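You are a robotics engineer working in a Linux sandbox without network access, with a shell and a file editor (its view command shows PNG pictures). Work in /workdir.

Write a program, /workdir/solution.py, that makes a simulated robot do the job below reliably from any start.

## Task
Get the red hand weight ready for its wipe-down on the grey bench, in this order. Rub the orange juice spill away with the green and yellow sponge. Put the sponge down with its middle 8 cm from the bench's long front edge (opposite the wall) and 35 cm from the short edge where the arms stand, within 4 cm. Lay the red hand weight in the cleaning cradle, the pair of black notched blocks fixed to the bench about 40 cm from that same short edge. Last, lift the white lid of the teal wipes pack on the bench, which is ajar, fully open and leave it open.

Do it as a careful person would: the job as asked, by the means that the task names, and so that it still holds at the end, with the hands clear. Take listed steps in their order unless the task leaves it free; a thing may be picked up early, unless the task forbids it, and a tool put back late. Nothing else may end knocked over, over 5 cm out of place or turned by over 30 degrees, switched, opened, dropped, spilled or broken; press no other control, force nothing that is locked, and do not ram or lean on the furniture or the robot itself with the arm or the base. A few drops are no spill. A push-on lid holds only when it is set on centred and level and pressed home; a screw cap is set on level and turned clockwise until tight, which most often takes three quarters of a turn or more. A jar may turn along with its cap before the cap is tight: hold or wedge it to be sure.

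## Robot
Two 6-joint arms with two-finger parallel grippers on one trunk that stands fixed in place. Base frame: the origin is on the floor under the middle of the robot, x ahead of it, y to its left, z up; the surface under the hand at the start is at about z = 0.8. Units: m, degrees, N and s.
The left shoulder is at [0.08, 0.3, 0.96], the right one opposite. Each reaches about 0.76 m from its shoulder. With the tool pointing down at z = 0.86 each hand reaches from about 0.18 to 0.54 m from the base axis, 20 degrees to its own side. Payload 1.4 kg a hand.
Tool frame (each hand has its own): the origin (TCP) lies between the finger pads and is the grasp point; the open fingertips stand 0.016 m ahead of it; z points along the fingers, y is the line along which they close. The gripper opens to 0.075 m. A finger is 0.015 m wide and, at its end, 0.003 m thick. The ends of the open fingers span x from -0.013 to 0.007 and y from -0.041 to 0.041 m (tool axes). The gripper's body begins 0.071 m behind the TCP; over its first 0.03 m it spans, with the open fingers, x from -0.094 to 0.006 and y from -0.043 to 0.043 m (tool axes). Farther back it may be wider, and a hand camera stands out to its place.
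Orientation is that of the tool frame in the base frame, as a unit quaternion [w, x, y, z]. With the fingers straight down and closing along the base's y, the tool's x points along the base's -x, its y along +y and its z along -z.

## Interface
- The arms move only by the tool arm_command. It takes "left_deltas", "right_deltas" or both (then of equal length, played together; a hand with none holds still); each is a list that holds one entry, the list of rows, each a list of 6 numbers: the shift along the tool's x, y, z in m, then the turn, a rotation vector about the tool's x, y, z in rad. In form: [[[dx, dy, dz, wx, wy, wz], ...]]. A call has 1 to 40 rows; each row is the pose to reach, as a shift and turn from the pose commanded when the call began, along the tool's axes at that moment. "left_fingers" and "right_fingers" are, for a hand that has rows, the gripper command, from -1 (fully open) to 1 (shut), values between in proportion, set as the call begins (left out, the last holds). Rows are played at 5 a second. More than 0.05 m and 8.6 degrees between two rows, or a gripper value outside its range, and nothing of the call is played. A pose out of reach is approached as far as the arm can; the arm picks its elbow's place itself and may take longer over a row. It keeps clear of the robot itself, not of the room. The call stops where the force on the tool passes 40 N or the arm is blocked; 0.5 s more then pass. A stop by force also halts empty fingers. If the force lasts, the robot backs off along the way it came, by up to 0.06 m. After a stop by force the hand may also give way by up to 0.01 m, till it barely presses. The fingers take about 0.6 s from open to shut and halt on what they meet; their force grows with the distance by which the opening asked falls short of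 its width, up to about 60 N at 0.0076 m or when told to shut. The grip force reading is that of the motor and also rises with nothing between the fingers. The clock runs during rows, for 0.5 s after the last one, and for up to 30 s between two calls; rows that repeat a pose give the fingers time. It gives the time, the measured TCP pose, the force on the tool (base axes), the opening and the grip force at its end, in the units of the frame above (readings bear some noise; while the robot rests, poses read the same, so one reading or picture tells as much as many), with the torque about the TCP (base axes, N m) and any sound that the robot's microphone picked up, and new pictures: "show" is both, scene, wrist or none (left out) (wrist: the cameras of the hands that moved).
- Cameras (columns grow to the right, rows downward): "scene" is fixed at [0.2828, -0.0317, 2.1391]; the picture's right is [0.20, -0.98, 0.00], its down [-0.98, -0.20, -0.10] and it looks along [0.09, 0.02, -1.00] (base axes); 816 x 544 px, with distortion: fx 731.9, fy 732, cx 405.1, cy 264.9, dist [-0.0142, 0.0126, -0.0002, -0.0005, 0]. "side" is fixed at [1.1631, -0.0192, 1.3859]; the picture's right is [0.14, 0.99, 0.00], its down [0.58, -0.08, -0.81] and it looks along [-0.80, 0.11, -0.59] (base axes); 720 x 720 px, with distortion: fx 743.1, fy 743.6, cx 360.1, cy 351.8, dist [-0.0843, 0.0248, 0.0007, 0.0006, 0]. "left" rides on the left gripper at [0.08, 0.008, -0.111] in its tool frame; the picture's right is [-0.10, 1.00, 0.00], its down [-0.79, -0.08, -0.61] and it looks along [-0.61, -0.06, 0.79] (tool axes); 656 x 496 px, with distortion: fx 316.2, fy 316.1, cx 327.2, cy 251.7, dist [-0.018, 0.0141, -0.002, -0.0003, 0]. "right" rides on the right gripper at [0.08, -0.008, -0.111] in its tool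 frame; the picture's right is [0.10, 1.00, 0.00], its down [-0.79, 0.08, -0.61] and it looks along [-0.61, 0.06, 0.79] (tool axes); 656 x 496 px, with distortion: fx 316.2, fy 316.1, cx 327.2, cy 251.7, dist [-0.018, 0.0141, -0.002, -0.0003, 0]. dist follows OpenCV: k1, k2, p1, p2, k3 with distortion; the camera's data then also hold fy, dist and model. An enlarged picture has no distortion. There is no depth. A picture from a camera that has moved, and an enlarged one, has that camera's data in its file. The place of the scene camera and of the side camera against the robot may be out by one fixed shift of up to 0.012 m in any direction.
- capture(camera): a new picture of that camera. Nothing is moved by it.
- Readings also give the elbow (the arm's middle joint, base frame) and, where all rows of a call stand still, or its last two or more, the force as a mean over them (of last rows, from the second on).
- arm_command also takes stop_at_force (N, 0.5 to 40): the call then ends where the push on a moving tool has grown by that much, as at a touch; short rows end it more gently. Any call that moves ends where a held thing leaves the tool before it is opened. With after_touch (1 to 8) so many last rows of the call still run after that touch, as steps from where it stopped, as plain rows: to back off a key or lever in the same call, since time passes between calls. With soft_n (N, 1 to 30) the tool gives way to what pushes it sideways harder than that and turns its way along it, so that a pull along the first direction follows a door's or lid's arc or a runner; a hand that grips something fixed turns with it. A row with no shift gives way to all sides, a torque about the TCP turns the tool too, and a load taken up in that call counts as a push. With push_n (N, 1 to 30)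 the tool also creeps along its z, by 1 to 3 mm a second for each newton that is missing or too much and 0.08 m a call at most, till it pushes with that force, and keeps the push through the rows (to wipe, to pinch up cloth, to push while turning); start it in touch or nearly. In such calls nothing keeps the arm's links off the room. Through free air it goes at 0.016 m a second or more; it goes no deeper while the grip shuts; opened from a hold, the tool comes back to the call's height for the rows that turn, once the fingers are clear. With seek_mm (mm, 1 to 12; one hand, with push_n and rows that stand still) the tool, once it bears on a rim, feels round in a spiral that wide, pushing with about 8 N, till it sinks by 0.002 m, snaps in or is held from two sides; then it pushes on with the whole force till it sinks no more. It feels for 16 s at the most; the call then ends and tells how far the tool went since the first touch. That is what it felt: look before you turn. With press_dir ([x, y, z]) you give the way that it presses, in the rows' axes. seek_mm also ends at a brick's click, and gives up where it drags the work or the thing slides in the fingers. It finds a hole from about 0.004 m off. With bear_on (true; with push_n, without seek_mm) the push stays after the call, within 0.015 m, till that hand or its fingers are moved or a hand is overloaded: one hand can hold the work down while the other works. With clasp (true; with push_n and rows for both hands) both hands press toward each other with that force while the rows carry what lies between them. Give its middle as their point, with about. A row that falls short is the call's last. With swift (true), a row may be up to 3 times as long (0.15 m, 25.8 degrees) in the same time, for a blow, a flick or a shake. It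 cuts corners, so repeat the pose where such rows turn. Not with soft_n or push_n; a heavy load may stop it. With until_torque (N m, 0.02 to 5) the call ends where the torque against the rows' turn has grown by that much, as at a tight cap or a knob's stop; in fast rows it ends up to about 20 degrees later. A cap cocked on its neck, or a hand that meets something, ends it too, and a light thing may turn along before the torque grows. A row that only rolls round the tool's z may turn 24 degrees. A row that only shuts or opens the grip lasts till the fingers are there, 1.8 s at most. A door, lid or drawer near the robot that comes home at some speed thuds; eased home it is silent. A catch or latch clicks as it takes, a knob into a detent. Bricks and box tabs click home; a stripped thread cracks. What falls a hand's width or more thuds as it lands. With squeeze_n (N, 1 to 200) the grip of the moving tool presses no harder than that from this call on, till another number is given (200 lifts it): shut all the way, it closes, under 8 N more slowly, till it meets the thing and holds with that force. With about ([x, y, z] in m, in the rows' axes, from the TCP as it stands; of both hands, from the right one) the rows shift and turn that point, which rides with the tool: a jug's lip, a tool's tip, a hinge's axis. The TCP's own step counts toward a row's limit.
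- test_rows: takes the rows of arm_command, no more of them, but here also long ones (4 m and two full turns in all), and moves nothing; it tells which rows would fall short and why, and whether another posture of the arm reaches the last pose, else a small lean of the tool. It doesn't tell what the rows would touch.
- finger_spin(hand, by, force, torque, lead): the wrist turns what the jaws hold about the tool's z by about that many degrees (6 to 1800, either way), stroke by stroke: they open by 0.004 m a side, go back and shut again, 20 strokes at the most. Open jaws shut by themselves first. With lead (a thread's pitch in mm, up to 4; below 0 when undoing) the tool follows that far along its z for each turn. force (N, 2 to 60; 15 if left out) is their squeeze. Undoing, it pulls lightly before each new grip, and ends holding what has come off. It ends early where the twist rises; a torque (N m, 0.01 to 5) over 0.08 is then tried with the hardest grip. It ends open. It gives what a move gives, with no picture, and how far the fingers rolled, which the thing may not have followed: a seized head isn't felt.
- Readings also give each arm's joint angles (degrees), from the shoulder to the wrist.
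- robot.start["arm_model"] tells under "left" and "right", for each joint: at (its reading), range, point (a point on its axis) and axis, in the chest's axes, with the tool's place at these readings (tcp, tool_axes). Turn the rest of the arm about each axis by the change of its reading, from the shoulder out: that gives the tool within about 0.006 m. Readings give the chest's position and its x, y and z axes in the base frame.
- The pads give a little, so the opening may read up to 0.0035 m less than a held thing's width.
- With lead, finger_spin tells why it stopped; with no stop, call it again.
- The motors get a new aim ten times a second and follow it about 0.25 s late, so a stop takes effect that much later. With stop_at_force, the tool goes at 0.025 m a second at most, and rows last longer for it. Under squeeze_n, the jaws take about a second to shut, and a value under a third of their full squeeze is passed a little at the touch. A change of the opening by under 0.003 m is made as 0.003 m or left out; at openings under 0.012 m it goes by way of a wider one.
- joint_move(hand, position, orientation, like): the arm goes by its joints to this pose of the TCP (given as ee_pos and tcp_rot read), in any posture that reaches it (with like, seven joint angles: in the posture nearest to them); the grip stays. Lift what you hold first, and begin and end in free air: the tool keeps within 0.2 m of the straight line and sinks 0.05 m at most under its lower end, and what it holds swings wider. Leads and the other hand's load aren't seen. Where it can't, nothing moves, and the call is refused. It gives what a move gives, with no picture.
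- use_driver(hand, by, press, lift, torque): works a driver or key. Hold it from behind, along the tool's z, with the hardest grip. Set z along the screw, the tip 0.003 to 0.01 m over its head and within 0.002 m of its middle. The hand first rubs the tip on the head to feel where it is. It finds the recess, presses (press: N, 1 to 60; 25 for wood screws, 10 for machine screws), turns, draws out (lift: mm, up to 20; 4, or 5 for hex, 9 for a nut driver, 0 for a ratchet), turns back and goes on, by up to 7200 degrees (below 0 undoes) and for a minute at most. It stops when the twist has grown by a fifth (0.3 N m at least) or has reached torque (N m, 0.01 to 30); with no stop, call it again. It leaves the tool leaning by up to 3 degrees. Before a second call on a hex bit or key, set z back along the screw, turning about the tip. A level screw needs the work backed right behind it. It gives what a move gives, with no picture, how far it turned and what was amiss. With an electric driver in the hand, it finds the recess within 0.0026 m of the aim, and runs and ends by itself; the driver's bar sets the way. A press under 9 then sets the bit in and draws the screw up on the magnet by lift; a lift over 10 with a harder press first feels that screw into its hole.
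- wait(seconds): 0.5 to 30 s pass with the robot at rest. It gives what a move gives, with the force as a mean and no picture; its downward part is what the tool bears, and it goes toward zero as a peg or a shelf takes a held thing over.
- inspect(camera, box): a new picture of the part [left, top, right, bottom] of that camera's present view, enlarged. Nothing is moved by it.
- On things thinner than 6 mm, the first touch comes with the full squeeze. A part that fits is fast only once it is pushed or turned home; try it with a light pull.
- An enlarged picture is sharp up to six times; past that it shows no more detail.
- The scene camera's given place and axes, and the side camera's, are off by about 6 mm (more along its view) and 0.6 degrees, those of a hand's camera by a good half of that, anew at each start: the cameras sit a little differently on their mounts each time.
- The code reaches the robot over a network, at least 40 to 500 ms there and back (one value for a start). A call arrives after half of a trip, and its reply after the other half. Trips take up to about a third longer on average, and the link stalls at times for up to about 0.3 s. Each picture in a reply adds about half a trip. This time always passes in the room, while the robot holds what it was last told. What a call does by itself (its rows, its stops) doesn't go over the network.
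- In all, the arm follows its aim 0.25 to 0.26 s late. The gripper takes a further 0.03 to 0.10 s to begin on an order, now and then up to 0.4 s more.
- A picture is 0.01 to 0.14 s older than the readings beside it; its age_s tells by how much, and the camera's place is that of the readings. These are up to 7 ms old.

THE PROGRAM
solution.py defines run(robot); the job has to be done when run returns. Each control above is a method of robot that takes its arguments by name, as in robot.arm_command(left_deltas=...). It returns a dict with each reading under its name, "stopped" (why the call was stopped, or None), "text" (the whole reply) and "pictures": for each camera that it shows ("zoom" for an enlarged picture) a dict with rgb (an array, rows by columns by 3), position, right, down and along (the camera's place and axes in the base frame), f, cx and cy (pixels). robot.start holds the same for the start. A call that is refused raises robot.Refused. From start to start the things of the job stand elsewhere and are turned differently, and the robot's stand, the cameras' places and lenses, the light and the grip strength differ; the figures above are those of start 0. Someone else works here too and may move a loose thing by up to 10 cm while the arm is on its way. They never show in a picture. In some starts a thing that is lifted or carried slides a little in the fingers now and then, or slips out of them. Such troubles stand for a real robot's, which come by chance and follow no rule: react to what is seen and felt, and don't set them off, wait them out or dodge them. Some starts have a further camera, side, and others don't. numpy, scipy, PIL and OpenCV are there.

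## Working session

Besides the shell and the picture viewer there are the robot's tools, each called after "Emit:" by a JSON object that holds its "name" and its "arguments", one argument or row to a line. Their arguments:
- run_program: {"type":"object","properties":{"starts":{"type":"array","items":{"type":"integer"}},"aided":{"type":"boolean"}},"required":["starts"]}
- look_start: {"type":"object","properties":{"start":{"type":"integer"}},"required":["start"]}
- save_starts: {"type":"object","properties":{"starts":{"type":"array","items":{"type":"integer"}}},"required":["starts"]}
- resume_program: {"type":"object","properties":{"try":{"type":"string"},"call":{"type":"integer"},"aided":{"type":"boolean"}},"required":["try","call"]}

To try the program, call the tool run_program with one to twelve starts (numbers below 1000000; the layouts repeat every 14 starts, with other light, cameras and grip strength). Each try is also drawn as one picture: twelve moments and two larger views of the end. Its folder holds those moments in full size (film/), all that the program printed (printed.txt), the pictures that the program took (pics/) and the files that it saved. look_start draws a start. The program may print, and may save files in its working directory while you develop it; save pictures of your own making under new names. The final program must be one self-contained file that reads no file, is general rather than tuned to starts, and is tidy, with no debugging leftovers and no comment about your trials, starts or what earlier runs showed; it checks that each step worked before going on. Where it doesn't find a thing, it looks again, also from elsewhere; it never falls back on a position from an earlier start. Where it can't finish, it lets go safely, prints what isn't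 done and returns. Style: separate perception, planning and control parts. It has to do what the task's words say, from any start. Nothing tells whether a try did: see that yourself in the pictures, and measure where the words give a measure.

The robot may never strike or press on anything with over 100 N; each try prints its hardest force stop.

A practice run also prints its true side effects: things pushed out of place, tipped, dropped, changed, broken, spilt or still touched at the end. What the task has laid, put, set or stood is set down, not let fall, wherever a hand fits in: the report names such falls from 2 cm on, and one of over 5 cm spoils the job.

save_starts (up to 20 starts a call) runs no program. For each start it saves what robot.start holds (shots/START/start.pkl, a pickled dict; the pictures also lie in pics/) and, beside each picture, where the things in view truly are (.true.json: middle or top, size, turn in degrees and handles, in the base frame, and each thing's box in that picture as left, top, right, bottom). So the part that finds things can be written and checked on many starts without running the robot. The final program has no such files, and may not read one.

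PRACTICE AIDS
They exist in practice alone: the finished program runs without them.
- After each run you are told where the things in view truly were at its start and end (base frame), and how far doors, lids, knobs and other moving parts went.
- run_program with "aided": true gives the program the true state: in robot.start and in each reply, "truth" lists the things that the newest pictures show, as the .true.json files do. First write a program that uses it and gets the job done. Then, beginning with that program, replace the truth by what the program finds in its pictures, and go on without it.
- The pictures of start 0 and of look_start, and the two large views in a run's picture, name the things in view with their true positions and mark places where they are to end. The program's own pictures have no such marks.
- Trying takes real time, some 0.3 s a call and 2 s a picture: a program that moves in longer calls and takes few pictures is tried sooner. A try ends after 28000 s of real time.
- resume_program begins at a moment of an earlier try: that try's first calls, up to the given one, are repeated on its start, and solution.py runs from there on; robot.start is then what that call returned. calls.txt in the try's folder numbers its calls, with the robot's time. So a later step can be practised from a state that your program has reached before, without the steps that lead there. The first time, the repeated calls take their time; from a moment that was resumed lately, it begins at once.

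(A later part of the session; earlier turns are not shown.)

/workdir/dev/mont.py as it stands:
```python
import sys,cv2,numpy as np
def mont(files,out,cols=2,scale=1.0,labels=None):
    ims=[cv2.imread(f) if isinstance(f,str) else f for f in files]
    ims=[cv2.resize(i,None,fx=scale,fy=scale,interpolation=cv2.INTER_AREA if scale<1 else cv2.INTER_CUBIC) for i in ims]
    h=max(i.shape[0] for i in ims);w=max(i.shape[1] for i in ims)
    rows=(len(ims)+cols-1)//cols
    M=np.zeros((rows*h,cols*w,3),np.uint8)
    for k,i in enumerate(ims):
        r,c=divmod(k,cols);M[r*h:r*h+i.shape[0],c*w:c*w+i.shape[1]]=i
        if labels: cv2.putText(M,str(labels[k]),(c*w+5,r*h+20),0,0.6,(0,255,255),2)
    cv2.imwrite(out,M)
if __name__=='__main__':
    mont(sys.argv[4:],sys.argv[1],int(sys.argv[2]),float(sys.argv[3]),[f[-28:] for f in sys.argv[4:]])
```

View /workdir/dev/m1.png

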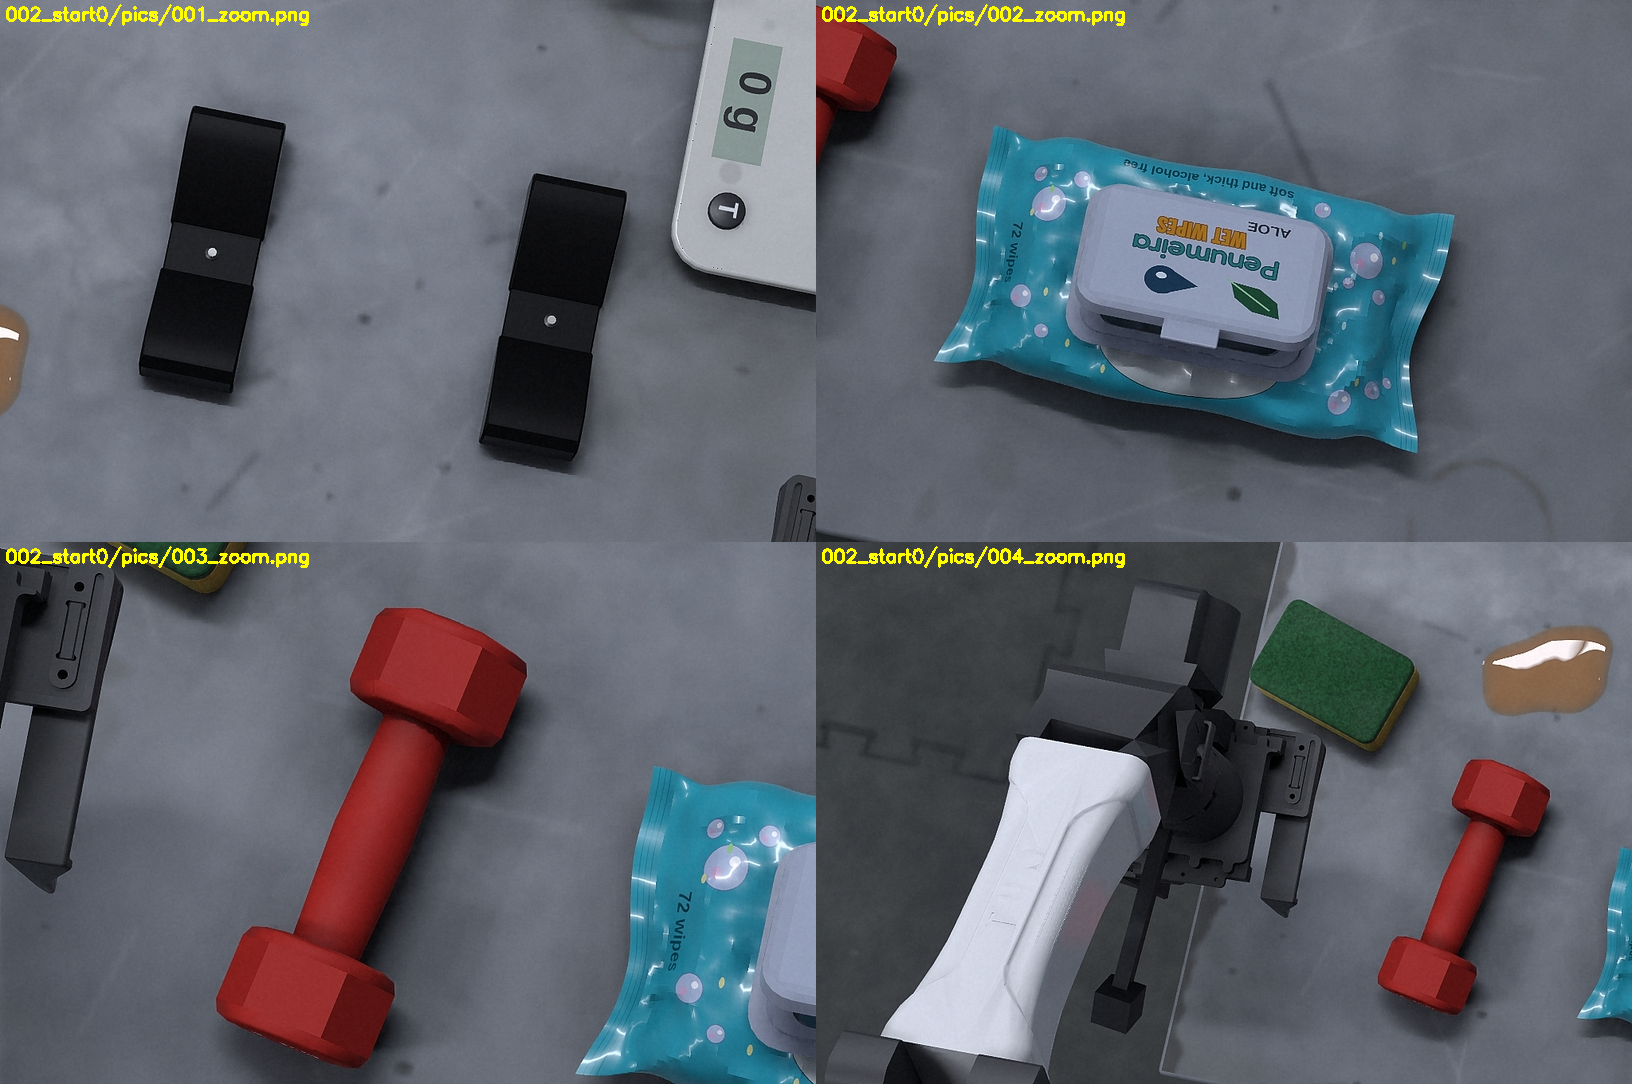

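View /workdir/dev/m2.png

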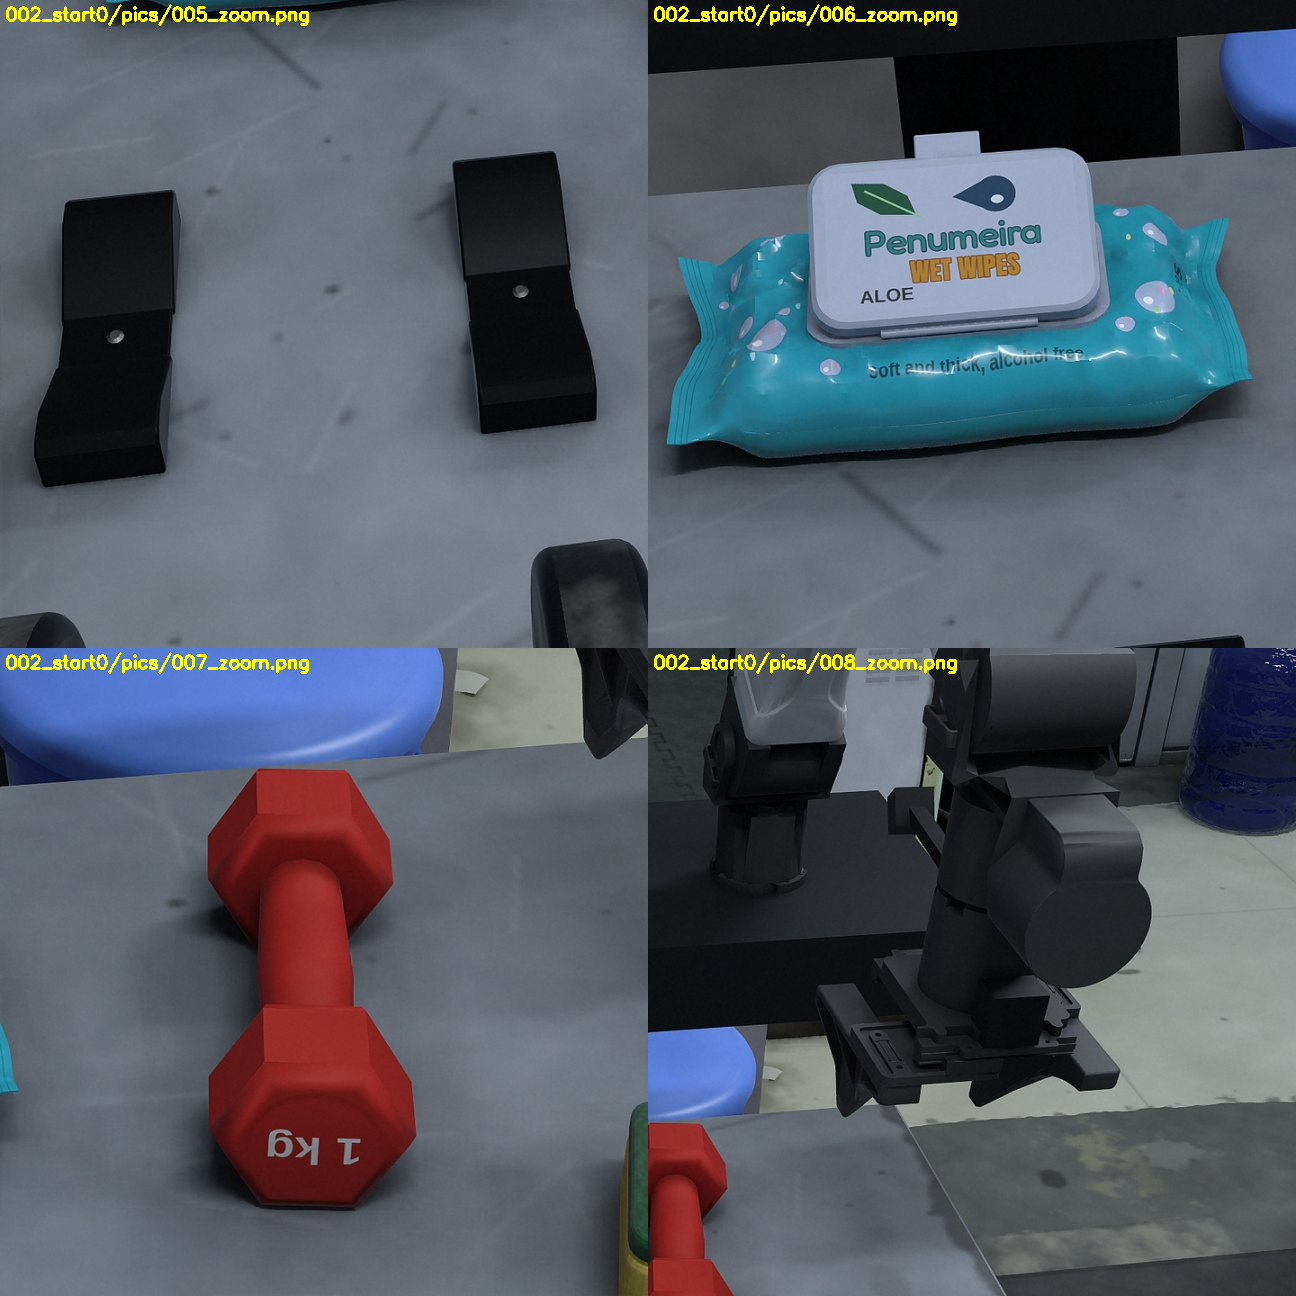

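```bash
cd /workdir; mkdir -p src; cat > src/a_geom.py <<'E'
import itertools
import math

import cv2
import numpy as np
from scipy.optimize import least_squares
from scipy.spatial.transform import Rotation

UP = np.array([0.0, 0.0, 1.0])
BENCH_Z = 0.8


# ---------------------------------------------------------------- geometry

def rot(axis, degrees):
    c, s = math.cos(math.radians(degrees)), math.sin(math.radians(degrees))
    if axis == "x":
        return np.array([[1, 0, 0], [0, c, -s], [0, s, c]])
    if axis == "y":
        return np.array([[c, 0, s], [0, 1, 0], [-s, 0, c]])
    return np.array([[c, -s, 0], [s, c, 0], [0, 0, 1]])


def pose(position=(0, 0, 0), rotation=None):
    T = np.eye(4)
    T[:3, 3] = position
    if rotation is not None:
        T[:3, :3] = rotation
    return T


def level_pose(position, yaw):
    return pose(position, rot("z", yaw))


def inverse(T):
    return pose(-T[:3, :3].T @ T[:3, 3], T[:3, :3].T)


def apply(T, points):
    return np.asarray(points) @ T[:3, :3].T + T[:3, 3]


def shifted(T, shift):
    return pose(T[:3, 3] + shift, T[:3, :3])


def nudged(T, step):
    """T shifted by step[:3] and turned about its own origin by the rotation vector step[3:], in base axes."""
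    return pose(T[:3, 3] + step[:3], cv2.Rodrigues(np.array(step[3:], float))[0] @ T[:3, :3])


def difference(A, B):
    """The step that nudges A onto B."""
    return np.r_[B[:3, 3] - A[:3, 3], Rotation.from_matrix(B[:3, :3] @ A[:3, :3].T).as_rotvec()]


def yaw_of(T):
    return math.degrees(math.atan2(T[1, 0], T[0, 0]))


def wrap(degrees, period=360.0):
    return (degrees + period / 2) % period - period / 2


def grid(xs, ys, zs):
    return np.array(list(itertools.product(xs, ys, zs)), float)


class Kinematics:
    """Closed-form model of one arm. Joints: pan, shoulder, elbow, pitch, swing, roll (degrees)."""

    def __init__(self, start, side):
        model = start["arm_model"][side]
        chest = pose(start["chest position"], np.array(start["chest axes"]).T)
        p = apply(chest, model["point"])
        tool = chest @ pose(model["tcp"], np.array(model["tool_axes"]).T)
        swing_axis = chest[:3, :3] @ model["axis"][5]
        wrist = p[5] + swing_axis * ((p[6] - p[5]) @ swing_axis)
        self.base = np.array([p[0, 0], p[0, 1], p[1, 2]])
        self.lead = np.linalg.norm(p[1] - self.base)
        self.upper, self.fore, self.drop = (np.linalg.norm(b - a) for a, b in ((p[1], p[3]), (p[3], p[4]), (p[4], wrist)))
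        bend = math.degrees(math.acos((p[3] - p[1]) @ (p[4] - p[3]) / self.upper / self.fore))
        self.straight = model["at"][3] - bend
        self.tip = tool[:3, :3].T @ (tool[:3, 3] - wrist)
        span = np.array(model["range"])
        self.low = np.array([-140, span[1, 0], self.straight, span[4, 0], span[5, 0] - 90, span[6, 0]])
        self.high = np.array([140, span[1, 1], span[3, 1], span[4, 1], span[5, 1] - 90, span[6, 1]])

    def forward(self, q):
        slopes = np.radians([q[1], q[1] + q[2] - self.straight, q[1] + q[2] + q[3]])
        lengths = np.array([self.upper, self.fore, self.drop])
        wrist = self.base + rot("z", q[0]) @ [self.lead + lengths @ np.sin(slopes), 0, lengths @ np.cos(slopes)]
        R = rot("z", q[0]) @ rot("y", q[1] + q[2] + q[3]) @ rot("x", q[4]) @ rot("z", q[5])
        return pose(wrist + R @ self.tip, R)

    def solve(self, T):
        """Joint angles for a tool pose, or None where it is too far away."""
        w = T[:3, 3] - T[:3, :3] @ self.tip - self.base
        pan = math.degrees(math.atan2(w[1], w[0]))
        M = rot("z", -pan) @ T[:3, :3]
        pitch = math.atan2(M[0, 2], M[2, 2]) % (2 * math.pi)
        out = math.hypot(w[0], w[1]) - self.lead - self.drop * math.sin(pitch)
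        up = w[2] - self.drop * math.cos(pitch)
        cosine = (out ** 2 + up ** 2 - self.upper ** 2 - self.fore ** 2) / (2 * self.upper * self.fore)
        if abs(cosine) > 1:
            return None
        bend = math.acos(cosine)
        shoulder = math.atan2(out, up) - math.atan2(self.fore * math.sin(bend), self.upper + self.fore * cosine)
        shoulder, elbow = math.degrees(shoulder), math.degrees(bend) + self.straight
        swing = -math.degrees(math.asin(min(1.0, max(-1.0, M[1, 2]))))
        return np.array([pan, shoulder, elbow, math.degrees(pitch) - shoulder - elbow, swing,
                         math.degrees(math.atan2(M[1, 0], M[1, 1]))])

    def slack(self, T):
        """Roughly how far (m) the pose is from the end of the arm's range; below zero it is out of reach."""
        q = self.solve(T)
        if q is None:
            return -1.0
        stretch = (self.upper + self.fore) * (1 - math.cos(math.radians(q[2] - self.straight) / 2))
        return min(stretch, 0.0015 * min((q - self.low).min(), (self.high - q).min()))
E
cat > dev/reach.py <<'E'
import pickle,json
exec(open('src/a_geom.py').read())
s=pickle.load(open('shots/0/start.pkl','rb'))
K={a:Kinematics(s,a) for a in('left','right')}
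for a in K:
    k=K[a]; print(vars(k))
    q=s[a+'_tcp_rot'];T=pose(s[a+'_ee_pos'],Rotation.from_quat(q,scalar_first=True).as_matrix())
    print(k.solve(T).round(1), s[a+'_joint angles'], np.abs(k.forward(k.solve(T))-T).max())
DOWN=np.diag([-1.,1,-1])
for c in [(0.73,-0.06),(0.73,-0.11),(0.73,-0.16),(0.68,-0.06),(0.68,-0.11),(0.68,-0.16)]:
    for flip in (90,-90):
        out=[]
        for g in (-30,-20,-10,0,10,20,30):
            for th in range(20,80):
                R=rot('y',-th)@rot('z',flip)@DOWN@rot('y',g)
                T=pose([*c,0.835],R)
                if K['right'].slack(T)>0.012: break
            out.append((g,th))
        print(c,flip,out)
for k in range(14):
    T={t['name']:t for t in json.load(open(f'shots/{k}/pics/000_scene.true.json'))['things']}
    c=np.array(T['sponge']['corners']);e1=c[1]-c[0];e2=c[2]-c[1]
    e=e1 if np.linalg.norm(e1)>np.linalg.norm(e2) else e2
    yaw=math.degrees(math.atan2(e[1],e[0]));p=np.array(T['sponge']['centre']);d=p-K['left'].base
    rad=math.degrees(math.atan2(d[1],d[0]))
    ok={}
    for f in (0,180):
        ok[f]=[th for th in range(-30,50,5) if K['left'].slack(pose([p[0],p[1],0.828],rot('z',yaw+f)@rot('y',-th)@DOWN))>0.008]
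    print(k,p,'yaw',round(yaw),'R',round(np.hypot(*d[:2]),3),'ang',round(wrap(yaw-rad,180)),ok)
E
python3 dev/reach.py
```

```text
{'base': array([0.06  , 0.2999, 0.9598]), 'lead': np.float64(0.020000249998437525), 'upper': np.float64(0.26394628241367596), 'fore': np.float64(0.25228412554102564), 'drop': np.float64(0.07398614347324327), 'straight': 13.76752282806686, 'tip': array([ 4.40413108e-02, -1.52947241e-05,  1.66301326e-01]), 'low': array([-140.        ,  -88.        ,   13.76752283,  -88.        ,
        -88.        , -118.        ]), 'high': array([140., 118., 175.,  88.,  88., 118.])}
[ 0.2 26.4 92.9 60.2  0.5  0.2] [-0.3, 26.5, 0.0, 92.9, 60.2, 89.5, -0.3] 1.1102230246251565e-16
{'base': array([ 0.06  , -0.3001,  0.9598]), 'lead': np.float64(0.020000000000000004), 'upper': np.float64(0.2640480259346772), 'fore': np.float64(0.25215285046971014), 'drop': np.float64(0.07396298692904178), 'straight': 13.744130477911959, 'tip': array([ 4.40512025e-02, -2.73022621e-05,  1.66260998e-01]), 'low': array([-140.        ,  -88.        ,   13.74413048,  -88.        ,
        -88.        , -118.        ]), 'high': array([140., 118., 175.,  88.,  88., 118.])}
[-0.1 52.1 50.4 77.3 -0.3 -0.3] [-0.2, 52.0, 0.0, 50.5, 77.2, 89.7, -0.3] 3.3306690738754696e-16
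(0.73, -0.06) 90 [(-30, 48), (-20, 51), (-10, 57), (0, 67), (10, 79), (20, 79), (30, 79)]
(0.73, -0.06) -90 [(-30, 72), (-20, 60), (-10, 54), (0, 50), (10, 48), (20, 49), (30, 53)]
(0.73, -0.11) 90 [(-30, 43), (-20, 45), (-10, 49), (0, 56), (10, 67), (20, 79), (30, 79)]
(0.73, -0.11) -90 [(-30, 59), (-20, 52), (-10, 47), (0, 45), (10, 44), (20, 45), (30, 50)]
(0.73, -0.16) 90 [(-30, 40), (-20, 41), (-10, 44), (0, 49), (10, 56), (20, 70), (30, 79)]
(0.73, -0.16) -90 [(-30, 52), (-20, 46), (-10, 43), (0, 41), (10, 42), (20, 44), (30, 48)]
(0.68, -0.06) 90 [(-30, 33), (-20, 36), (-10, 41), (0, 48), (10, 58), (20, 78), (30, 79)]
(0.68, -0.06) -90 [(-30, 70), (-20, 59), (-10, 40), (0, 36), (10, 33), (20, 32), (30, 33)]
(0.68, -0.11) 90 [(-30, 29), (-20, 31), (-10, 35), (0, 40), (10, 47), (20, 58), (30, 79)]
(0.68, -0.11) -90 [(-30, 62), (-20, 40), (-10, 34), (0, 31), (10, 30), (20, 30), (30, 31)]
(0.68, -0.16) 90 [(-30, 27), (-20, 28), (-10, 31), (0, 34), (10, 40), (20, 48), (30, 61)]
(0.68, -0.16) -90 [(-30, 42), (-20, 33), (-10, 30), (0, 28), (10, 28), (20, 28), (30, 30)]
0 [0.564 0.278 0.816] yaw 73 R 0.504 ang 75 {0: [5, 10, 15, 20, 25, 30, 35, 40, 45], 180: [-30, -25, -20, -15, -10, -5, 0, 5, 10, 15]}
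1 [0.555 0.287 0.816] yaw -34 R 0.495 ang -33 {0: [5, 10, 15, 20, 25, 30, 35, 40, 45], 180: []}
2 [0.639 0.237 0.816] yaw -61 R 0.582 ang -55 {0: [40, 45], 180: []}
3 [0.618 0.23  0.816] yaw -9 R 0.562 ang -2 {0: [25, 30, 35, 40, 45], 180: []}
4 [0.647 0.221 0.816] yaw 17 R 0.592 ang 24 {0: [30, 35, 40, 45], 180: []}
5 [0.603 0.294 0.816] yaw -67 R 0.543 ang -67 {0: [30, 35, 40, 45], 180: [-30, -25, -20, -15, -10]}
6 [0.673 0.244 0.816] yaw -86 R 0.616 ang -80 {0: [], 180: []}
7 [0.47  0.136 0.816] yaw 61 R 0.442 ang 83 {0: [-30, -25, -20, -15, -10, -5, 0, 5, 10, 15, 20, 25, 30, 35, 40, 45], 180: [-30, -25, -20, -15, -10, -5, 0, 5, 10, 15, 20, 25, 30, 35, 40]}
8 [0.567 0.156 0.816] yaw -7 R 0.527 ang 9 {0: [15, 20, 25, 30, 35, 40, 45], 180: []}
9 [0.386 0.164 0.816] yaw 61 R 0.353 ang 84 {0: [-30, -25, -20, -15, -10, -5, 0, 5, 10, 15, 20, 25, 30, 35, 40, 45], 180: [-30, -25, -20, -15, -10, -5, 0, 5, 10, 15, 20, 25, 30, 35, 40]}
10 [0.68  0.262 0.816] yaw -81 R 0.621 ang -78 {0: [], 180: []}
11 [0.52  0.125 0.816] yaw -5 R 0.492 ang 16 {0: [5, 10, 15, 20, 25, 30, 35, 40, 45], 180: []}
12 [0.416 0.246 0.816] yaw -71 R 0.36 ang -62 {0: [-30, -25, -20, -15, -10, -5, 0, 5, 10, 15, 20, 25, 30, 35, 40, 45], 180: [-30, -25, -20, -15, -10, -5, 0]}
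13 [0.616 0.161 0.816] yaw -68 R 0.573 ang -54 {0: [35, 40, 45], 180: []}
```

```bash
cd /workdir; cat > src/x_ctl0.py <<'E'
DOWN = np.diag([-1.0, 1.0, -1.0])
import pickle
LOG=[]
class Arm:
    def __init__(self, link, side):
        self.link, self.side = link, side
        self.kin = Kinematics(link.robot.start, side)
    def reading(self, name): return self.link.last[f"{self.side}_{name}"]
    @property
    def pose(self):
        return pose(self.reading("ee_pos"), Rotation.from_quat(np.roll(self.reading("tcp_rot"), -1)).as_matrix())
    def play(self, poses, fingers=None, **options):
        for k in range(0, len(poses), 40):
            back = inverse(self.pose)
            rows = [[*map(float, (back @ T)[:3, 3]), *map(float, Rotation.from_matrix((back @ T)[:3, :3]).as_rotvec())] for T in poses[k:k+40]]
            if fingers is not None: options[f"{self.side}_fingers"] = fingers
            r=self.link.call("arm_command", **{f"{self.side}_deltas": [rows]}, **options)
            if r['stopped']: print('stopped',r['stopped']); break
        return r
    def line(self, T, pace=0.02, **options):
        A=self.pose; d=difference(A,T)
        n=max(1,math.ceil(max(np.linalg.norm(d[:3])/pace, np.linalg.norm(d[3:])/pace/4)))
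        return self.play([nudged(A,d*k/n) for k in range(1,n+1)],**options)
    def settle(self,T,n=3,tol=0.002):
        for _ in range(n):
            d=difference(self.pose,T)
            print('   err',(d[:3]*1000).round(1),np.degrees(d[3:]).round(1),self.reading('wrist_force'))
            if np.linalg.norm(d[:3])<tol and np.linalg.norm(d[3:])<0.02: break
            self.line(T)
    def joints(self):
        a=self.reading('joint angles'); q=self.kin.solve(self.pose)
        return q
    def raised(self,q,z=0.97):
        q=q.copy()
        while self.kin.forward(q)[2,3]<z: q[1]-=1
        return q
    def travel(self,T,z=0.97):
        q0,q1=self.joints(),self.kin.solve(T)
        a,b=self.raised(q0,z),self.raised(q1,z)
        qs=[q0+(a-q0)*t for t in np.linspace(0,1,20)]+[self.raised(a+(b-a)*t,z) for t in np.linspace(0,1,80)]+[b+(q1-b)*t for t in np.linspace(0,1,20)]
        P=[self.kin.forward(q) for q in qs]; rows=[];last=P[0]
        for X in P[1:]:
            d=difference(last,X)
            if np.linalg.norm(d[:3])>0.022 or np.linalg.norm(d[3:])>0.08: rows.append(X);last=X
        self.play(rows+[P[-1]])
class Link:
    def __init__(self,robot): self.robot=robot; self.last=dict(robot.start); self.n=0
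    def call(self,name,**kw):
        r=getattr(self.robot,name)(**kw); self.n+=1; self.last.update(r)
        for k in r:
            if 'reach' in k or 'short' in k: print(k,r[k])
        return r
    def snap(self,cam,tag,box=None):
        r=self.call('capture',camera=cam) if box is None else self.call('inspect',camera=cam,box=box)
        LOG.append(dict(tag=tag,n=self.n,cam=cam,pic=list(r['pictures'].values())[0],truth=r.get('truth'),read={k:v for k,v in self.last.items() if k not in('pictures','truth','text')}))
        pickle.dump(LOG,open('log.pkl','wb'))
        return r
def tool(p,heading,tilt,side_tilt=0): return pose(p,rot('z',heading)@rot('y',-tilt)@DOWN@rot('x',side_tilt))
def truth(r): return {t['name']:t for t in r['truth']}
E
cat > src/x_e1.py <<'E'
def run(robot):
    L=Link(robot); l,r=Arm(L,'left'),Arm(L,'right'); T=truth(robot.start)
    c=np.array(T['right cleaning cradle']['top']); w=np.array(T['hand weight']['centre']); s=np.array(T['sponge']['centre']); pk=np.array(T['wipes pack']['centre'])
    l.line(shifted(l.pose,0.04*UP)); r.line(shifted(r.pose,0.03*UP))
    r.travel(tool([0.3,-0.3,1.02],0,20),1.0)
    k=0
    for p,h,t in [(w+[0.02,0,0.1],0,10),(w+[0.02,0,0.1],-60,10),(w+[0,0,0.08],60,0),(w+[0,0,0.1],-110,0),(s+[0,0,0.1],0,35),(s+[-0.03,-0.05,0.1],-40,40),(c+[-0.1,0.15,0.12],-30,45),(pk+[0.03,0.08,0.17],-30,25)]:
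        X=tool(p,h,t)
        if l.kin.slack(X)<0.005: print('skip',p,h,t); continue
        l.travel(X); l.settle(X); L.snap('left',f'l{k}'); k+=1
    l.travel(tool([0.3,0.5,1.0],40,20)); L.snap('scene','s')
    for X in [pose(c+[-0.01,0,0.09],rot('y',-50)@rot('z',-90)@DOWN@rot('y',10)),pose(c+[-0.02,0,0.13],rot('y',-55)@rot('z',90)@DOWN@rot('y',-25)),tool(c+[-0.05,0,0.14],20,50),tool(pk+[0.02,0,0.17],30,20),tool(pk+[-0.04,0,0.15],0,35),tool(pk+[0.0,0.1,0.17],60,35)]:
        if r.kin.slack(X)<0.005: print('skip',X); continue
        r.travel(X); r.settle(X); L.snap('right',f'r{k}'); k+=1
E
cat src/a_geom.py src/x_ctl0.py src/x_e1.py > solution.py
```

```text
(no output)
```

Emit:
{"name": "run_program", "arguments": {
  "starts": [0,8],
  "aided": true
}}

```text
start 0: the program ran to its end; ended at 86 s after 52 calls; force stops 0; side effects: sponge was laid on the spill, not wiped over it; picture: runs/003_start0/film.png
truly, at the start (base frame, m): sponge middle [0.564, 0.278, 0.816]; hand weight middle [0.441, 0.162, 0.826], turned -100.0 degrees; right cleaning cradle top [0.68, -0.06, 0.804], turned 90.0 degrees; bench wipes pack lid middle [0.437, -0.045, 0.873], turned to 30.0 degrees (shut 0.0, open 150.0); dial middle [0.48, -0.33, 0.848], turned to 0.0 degrees (shut 0.0, open 355.0); kitchen timer middle [0.48, -0.33, 0.817], turned -180.0 degrees; paper cup middle [0.36, -0.33, 0.856], turned 90.0 degrees; wet wipe middle [0.43, -0.045, 0.834], its own corners [[0.448, 0.035, 0.833], [0.412, 0.035, 0.834], [0.412, -0.125, 0.834], [0.448, -0.125, 0.833]], 39% lying open; kitchen scale tare button middle [0.745, -0.214, 0.819], slid to -0.0 (shut 0.0, open 0.002); wipes pack middle [0.43, -0.045, 0.823], turned 180.0 degrees; kitchen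 scale middle [0.8, -0.3, 0.809], turned 180.0 degrees; right bench drawer middle [0.577, 0.17, 0.66], slid to 0.0 (shut 0.0, open 0.36)
truly, at the end (base frame, m): sponge middle [0.564, 0.278, 0.816]; hand weight middle [0.441, 0.162, 0.826], turned -100.0 degrees; right cleaning cradle top [0.68, -0.06, 0.804], turned 90.0 degrees; bench wipes pack lid middle [0.437, -0.045, 0.873], turned to 30.0 degrees (shut 0.0, open 150.0); wet wipe middle [0.43, -0.045, 0.834], its own corners [[0.448, 0.035, 0.833], [0.412, 0.035, 0.834], [0.412, -0.125, 0.834], [0.448, -0.125, 0.833]], 39% lying open; wipes pack middle [0.43, -0.045, 0.823], turned 180.0 degrees; paper cup middle [0.36, -0.33, 0.856], turned 90.0 degrees; dial middle [0.48, -0.33, 0.848], turned to 0.0 degrees (shut 0.0, open 355.0); kitchen timer middle [0.48, -0.33, 0.817], turned -180.0 degrees
truly, parts that move: bench wipes pack lid turns from 0 (shut) to 150 (open) degrees: 30 at the start, 30 to 30 on the way, 30 at the end; dial turns from 0 (shut) to 355 (open) degrees: 0 at the start, 0 to 0 on the way, 0 at the end; kitchen scale tare button slides from 0 (shut) to 2 (open) mm: -0 at the start, -0 to -0 on the way, -0 at the end; right bench drawer slides from 0 (shut) to 360 (open) mm: 0 at the start, 0 to 0 on the way, 0 at the end
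   err [  0.7   0.3 -12.6] [0.5 1.1 0. ] [-9.8, 3.1, -1.7]
   err [0.1 0.  0.1] [-0.1 -0.2 -0. ] [0.0, 0.4, 0.1]
   err [-0.6 -0.7  1.6] [-0.3  0.3 -0.3] [-6.4, 2.8, -1.8]
   err [1.8 1.4 0.2] [ 0.3 -0.2  0.5] [-9.3, 2.4, -2.1]
   err [-1.1  1.1 -0. ] [0.  0.  0.3] [-0.5, -1.3, -0.4]
   err [-1.2 -3.3 -0.3] [ 0.   0.2 -0.8] [-3.9, 1.1, -1.0]
   err [-0.2 -1.   2.1] [-0.2 -0.3 -0.2] [-3.7, 2.5, -1.1]
   err [-0.2  0.3  1.6] [-0.1 -0.2  0.1] [0.8, 0.1, 0.2]
   err [-0.6  5.2 -5.7] [0.  0.7 0.7] [1.6, 0.1, 1.9]
   err [ 0.7 -0.4  2.8] [-0.1 -0.4 -0. ] [-6.9, -0.5, -1.5]
   err [0.7 0.1 2.1] [-0.1 -0.3  0.1] [-4.8, -0.4, -1.3]
   err [-2.  -3.4 -6.2] [ 0.1  0.7 -0.4] [-2.3, -0.4, 0.4]
   err [-0.1  1.5 -0.6] [0.  0.1 0.1] [-3.5, 0.9, 1.6]
   err [ 3.6 -0.2 -0.2] [ 0.4 -0.3  0.2] [1.2, -0.3, 0.9]
   err [1.7 0.  4.8] [ 0.2 -0.6  0.1] [-8.7, 3.8, -0.7]
   err [-1.5 -0.6 -0.1] [-0.2  0.1  0. ] [-5.3, 2.3, -0.9]
   err [-2.7  0.7 -0.3] [0.5 0.3 0.1] [-2.8, 2.1, -2.6]
   err [0.2 0.7 0.4] [-0.3 -0.1 -0.3] [-5.4, 4.2, -3.7]
   err [  0.1  -1.3 -13.2] [-0.5  1.2 -0.1] [-3.2, -1.5, 1.4]
   err [1.9 0.1 5.6] [ 0.3 -0.7 -0.2] [-8.2, -2.3, 1.0]
   err [-0.3 -0.4  2.4] [ 0.3 -0.1  0.1] [-10.1, -3.4, 1.0]
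   err [ 0.5 -0.9 -1.6] [-0.1  0.4 -0.2] [-4.6, -3.2, 1.4]
   err [ 2.4 -2.7 -1.3] [ 0.   0.1 -0.8] [-3.4, -0.8, 0.3]
   err [1.  0.7 1.4] [-0.1 -0.2  0. ] [-9.8, -4.4, -2.6]
   err [-5.3 -0.7 10. ] [ 0.9 -0.8  0.2] [-4.1, -3.2, -4.1]
   err [-0.2  0.8  0. ] [0.1 0.2 0.3] [4.1, 1.4, 0.6]
   err [ 1.5 -2.  -0.6] [-0.4 -0.3 -0.1] [2.2, 2.5, 0.6]
   err [ 0.4 -0.1  0. ] [-0.   0.   0.1] [4.0, 3.4, 2.2]
   err [ 3.   1.7 -6.8] [-0.5  0.8  0.2] [-8.8, -7.7, -4.8]
   err [-0.6  0.6 -0.6] [ 0.1  0.3 -0.1] [-1.7, -0.4, -0.1]

start 8: the program ran to its end; ended at 98 s after 52 calls; force stops 0; side effects: sponge was laid on the spill, not wiped over it; picture: runs/003_start8/film.png
truly, at the start (base frame, m): sponge middle [0.567, 0.156, 0.816]; hand weight middle [0.384, 0.102, 0.826], turned 23.0 degrees; right cleaning cradle top [0.73, -0.16, 0.804], turned 90.0 degrees; bench wipes pack lid middle [0.487, -0.145, 0.873], turned to 30.0 degrees (shut 0.0, open 150.0); paper cup middle [0.41, -0.43, 0.856], turned 90.0 degrees; wet wipe middle [0.48, -0.145, 0.834], its own corners [[0.498, -0.065, 0.833], [0.462, -0.065, 0.834], [0.462, -0.225, 0.834], [0.498, -0.225, 0.833]], 39% lying open; wipes pack middle [0.48, -0.145, 0.823], turned 180.0 degrees; dial middle [0.53, -0.43, 0.848], turned to 0.0 degrees (shut 0.0, open 355.0); kitchen timer middle [0.53, -0.43, 0.817], turned -180.0 degrees; right bench drawer middle [0.627, 0.07, 0.66], slid to 0.0 (shut 0.0, open 0.36); kitchen scale tare button middle [0.795, -0.314, 0.819], slid to -0.0 (shut 0.0, open 0.002)
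truly, at the end (base frame, m): sponge middle [0.567, 0.156, 0.816]; hand weight middle [0.384, 0.102, 0.826], turned 23.0 degrees; right cleaning cradle top [0.73, -0.16, 0.804], turned 90.0 degrees; bench wipes pack lid middle [0.487, -0.145, 0.873], turned to 30.0 degrees (shut 0.0, open 150.0); wet wipe middle [0.48, -0.145, 0.834], its own corners [[0.498, -0.065, 0.833], [0.462, -0.065, 0.834], [0.462, -0.225, 0.834], [0.498, -0.225, 0.833]], 39% lying open; wipes pack middle [0.48, -0.145, 0.823], turned 180.0 degrees; dial middle [0.53, -0.43, 0.848], turned to 0.0 degrees (shut 0.0, open 355.0); paper cup middle [0.41, -0.43, 0.856], turned 90.0 degrees; kitchen timer middle [0.53, -0.43, 0.817], turned -180.0 degrees
truly, parts that move: bench wipes pack lid turns from 0 (shut) to 150 (open) degrees: 30 at the start, 30 to 30 on the way, 30 at the end; dial turns from 0 (shut) to 355 (open) degrees: 0 at the start, 0 to 0 on the way, 0 at the end; right bench drawer slides from 0 (shut) to 360 (open) mm: 0 at the start, 0 to 0 on the way, 0 at the end; kitchen scale tare button slides from 0 (shut) to 2 (open) mm: -0 at the start, -0 to -0 on the way, -0 at the end
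   err [-2.4 -1.2 -8.5] [0.3 1.1 0.1] [-4.6, 2.7, -0.6]
   err [-1.5 -0.3 -1. ] [ 0.1  0.4 -0.2] [-6.1, 3.8, -1.6]
   err [ 0.7  0.5 -1.2] [-0.3 -0.2 -0. ] [-6.6, 3.6, -0.5]
   err [-0.6  2.  -0. ] [0.1 0.1 0.5] [-0.4, -0.3, 1.0]
   err [1.9 0.2 2.7] [-0.2 -0.4  0.4] [3.7, -2.5, 2.0]
   err [ 1.9 -0.6  2.9] [-0.2 -0.5 -0.1] [0.0, -1.2, 0.2]
   err [-1.2 -0.7 -6.4] [ 0.4  1.  -0.6] [-6.2, 4.1, -1.4]
   err [-0.8  0.7 -1.2] [ 0.2  0.4 -0.2] [-1.1, 0.3, 1.5]
   err [ 0.1  4.1 -2. ] [-0.1  0.2  1.2] [5.4, -2.5, 1.5]
   err [ 0.1 -0.2  3. ] [ 0.1 -0.4  0. ] [-3.3, 0.2, 1.0]
   err [-0.6 -1.   2.3] [-0.1 -0.2 -0.1] [6.4, -2.4, 2.4]
   err [-1.  -2.2 -6.9] [ 0.1  0.7 -0.6] [1.9, -0.4, 1.6]
   err [ 0.5 -0.9  3.2] [-0.3 -0.5 -0.1] [-3.2, 1.2, -0.6]
   err [0.6 0.4 2.7] [-0.2 -0.4  0.1] [0.2, 0.0, 0.8]
skip [ 0.63  -0.01   0.924] -30 45
skip [ 0.51  -0.065  0.993] -30 25
   err [ 1.7  2.  -6.2] [0.2 0.1 0.4] [-10.2, -0.7, 1.2]
   err [1.3 0.7 5.2] [ 0.  -0.7 -0. ] [-8.8, -1.4, 1.3]
   err [-1.9  0.   0.6] [-0.1  0.5  0.2] [-7.3, -1.3, 0.8]
   err [-1.  -0.2 -5.3] [-0.6  0.1  0.1] [-5.2, -1.1, 2.5]
   err [-0.8 -0.1 -3.9] [-0.1  0.2  0. ] [1.1, 0.1, 2.7]
   err [0.6 0.1 1.6] [ 0.1  0.2 -0.2] [2.0, -0.6, 1.0]
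   err [ 1.3 -4.7 -0.9] [-0.   0.6 -0.8] [-0.2, 0.0, 2.4]
   err [ 0.2 -0.9  4. ] [ 0.1 -0.4 -0.3] [-7.7, -1.5, 0.2]
   err [-0.2  0.2  2.5] [ 0.2 -0.5 -0.1] [-9.8, -2.0, -1.3]
   err [-0.6  1.4  4.5] [-0.4 -0.2  0.7] [6.0, 1.6, 0.9]
   err [2.5 1.2 4.6] [ 0.1 -0.8  0.1] [-0.3, 0.2, -2.7]
   err [-1.   0.  -7.6] [-0.1  0.7  0. ] [-6.5, -2.4, -4.3]
   err [-0.4 -0.4  5.6] [ 0.7 -0.9 -0.6] [5.5, 0.7, 1.5]
   err [-0.1 -0.2 -0.5] [-0.   0.  -0.3] [4.8, 2.1, 2.3]
   err [ 0.2  3.6 -5.8] [-0.1  0.9  1. ] [-6.1, -3.5, -4.2]
   err [ 0.1  0.5 -0.1] [-0.1  0.4  0.2] [-4.6, -2.3, -2.6]
```

```bash
cd /workdir; python3 dev/mont.py dev/m1.png 4 0.7 $(ls runs/003_start0/pics/*_{left,right}.png | grep -v 000_ | sort)
```

```text
(no output)
```

View /workdir/dev/m1.png

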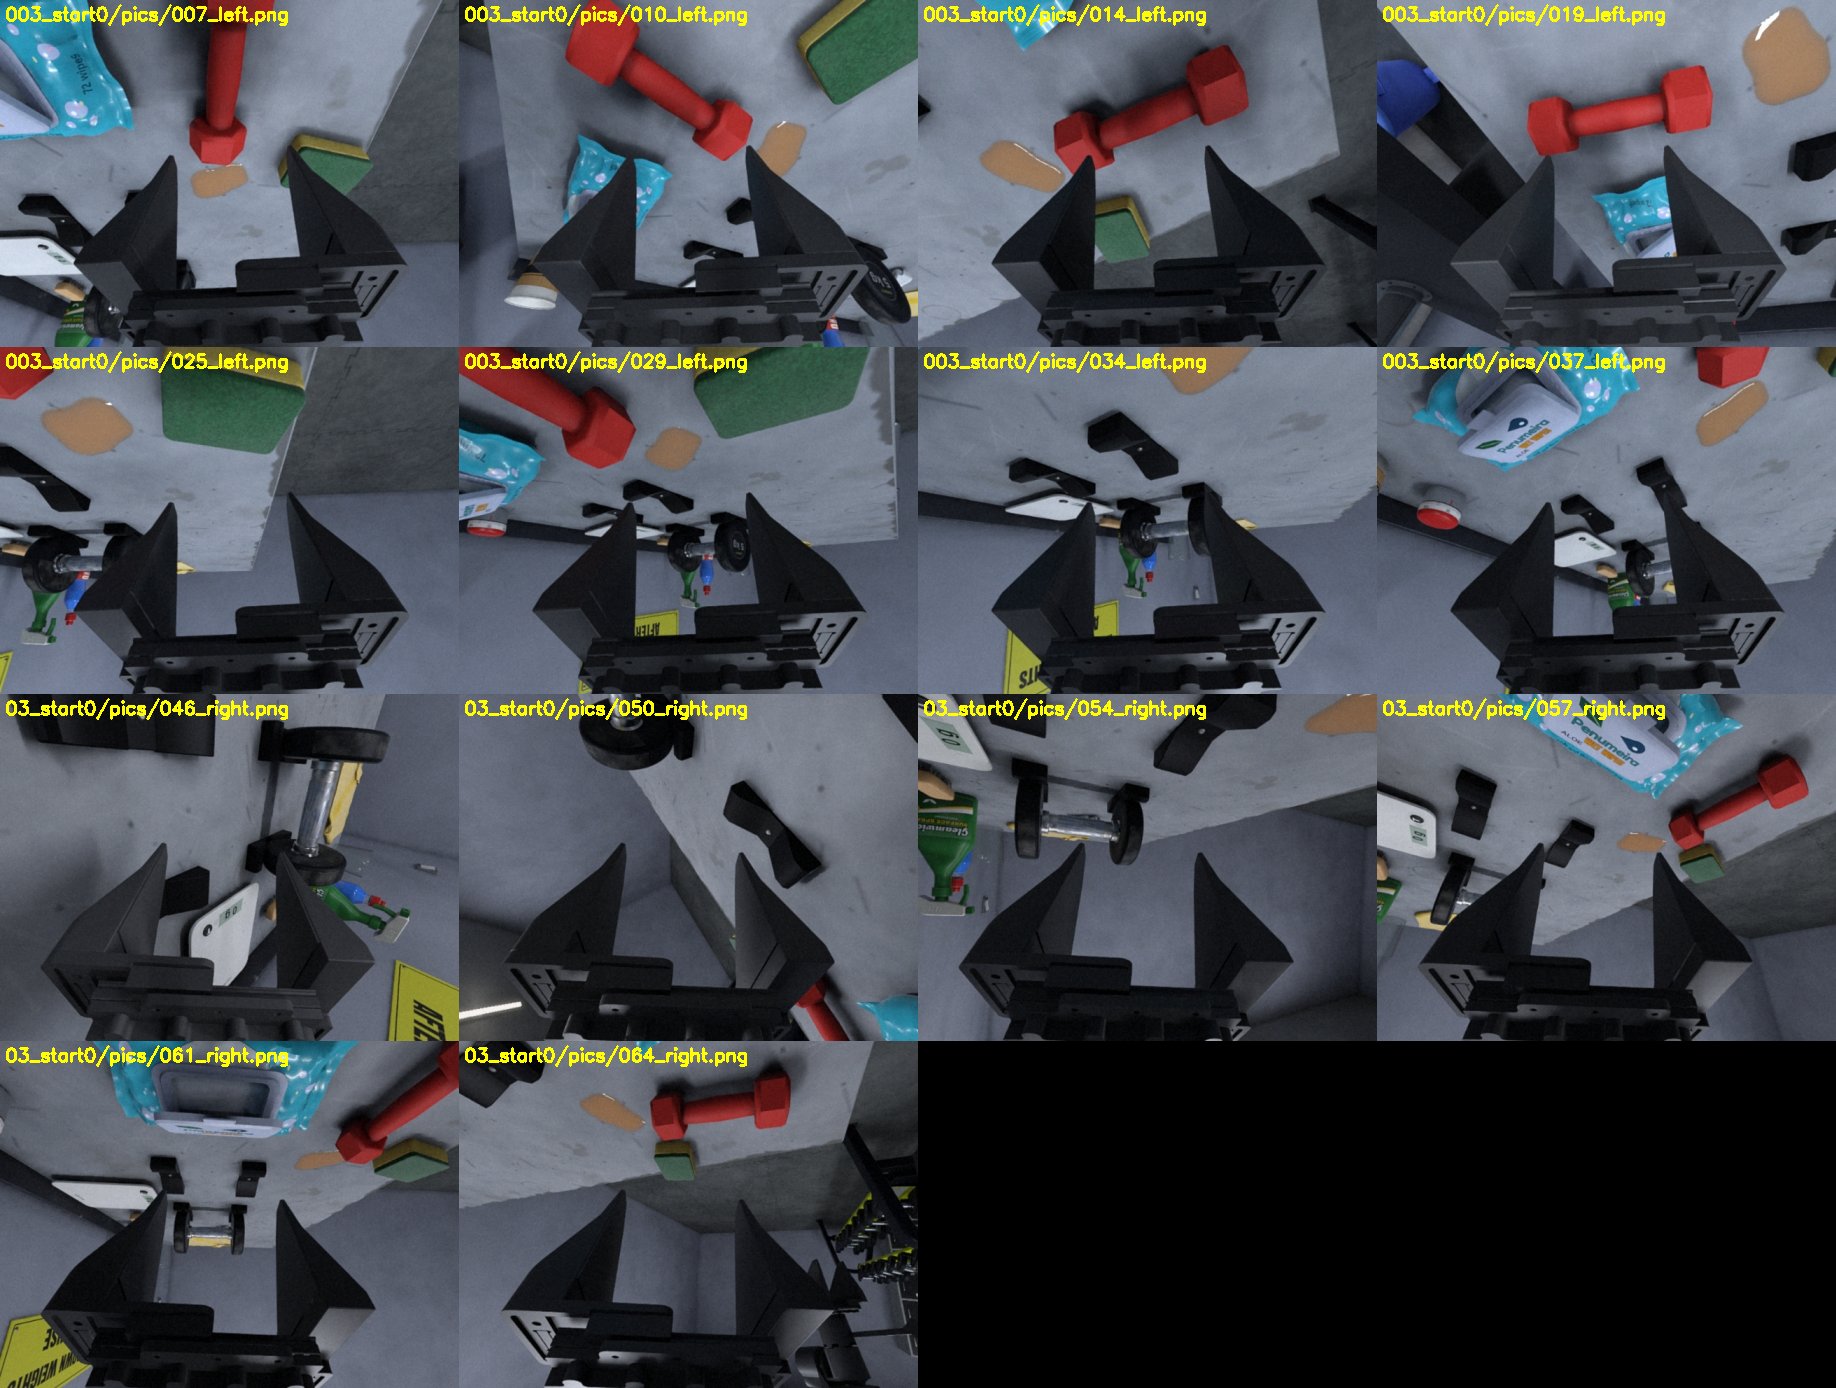

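```bash
cd /workdir; cat > dev/lib.py <<'E'
import pickle,json,glob,os,sys,time
sys.path.insert(0,'/workdir/dev')
from mont import mont
def load(*parts):
    g=sys._getframe(1).f_globals
    for p in parts: exec(compile(open(f'/workdir/src/{p}.py').read(),p,'exec'),g)
def shot(k):
    s=pickle.load(open(f'/workdir/shots/{k}/start.pkl','rb')); T={}
    for f in glob.glob(f'/workdir/shots/{k}/pics/*.true.json'):
        for t in json.load(open(f))['things']: T[t['name']]=t
    return s,T
E
cat > dev/col.py <<'E'
from lib import *
load('a_geom')
def proj(p,X):
    d=np.array(X)-p['position']; z=d@p['along']
    return np.array([p['cx']+p['f']*(d@p['right'])/z,p['cy']+p['f']*(d@p['down'])/z])
# ortho view of the bench from every scene camera
ims=[]
for k in range(12):
    s,T=shot(k); p=s['pictures']['scene']; c=np.array(T['right cleaning cradle']['top']); o=c-[0.68,-0.06,0.804]
    xs=np.arange(0.9,0.2,-0.002)+o[0]; ys=np.arange(0.45,-0.55,-0.002)+o[1]
    X,Y=np.meshgrid(xs,ys,indexing='ij'); P=np.stack([X,Y,X*0+0.8],-1)-p['position']
    z=P@p['along']; u=p['cx']+p['f']*(P@p['right'])/z; v=p['cy']+p['f']*(P@p['down'])/z
    im=cv2.remap(p['rgb'][...,::-1].copy(),u.astype('f4'),v.astype('f4'),cv2.INTER_LINEAR)
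    for x,y in [(0.28,0.34),(0.68,0.022),(0.68,-0.142),(0.63,0.26),(0.575,0.135)]: cv2.drawMarker(im,(int((0.45-y)/0.002),int((0.9-x)/0.002)),(0,255,255),0,8)
    ims.append(im)
mont(ims,'dev/m1.png',3,1,list(range(12)))
E
python3 dev/col.py
```

```text
(no output)
```

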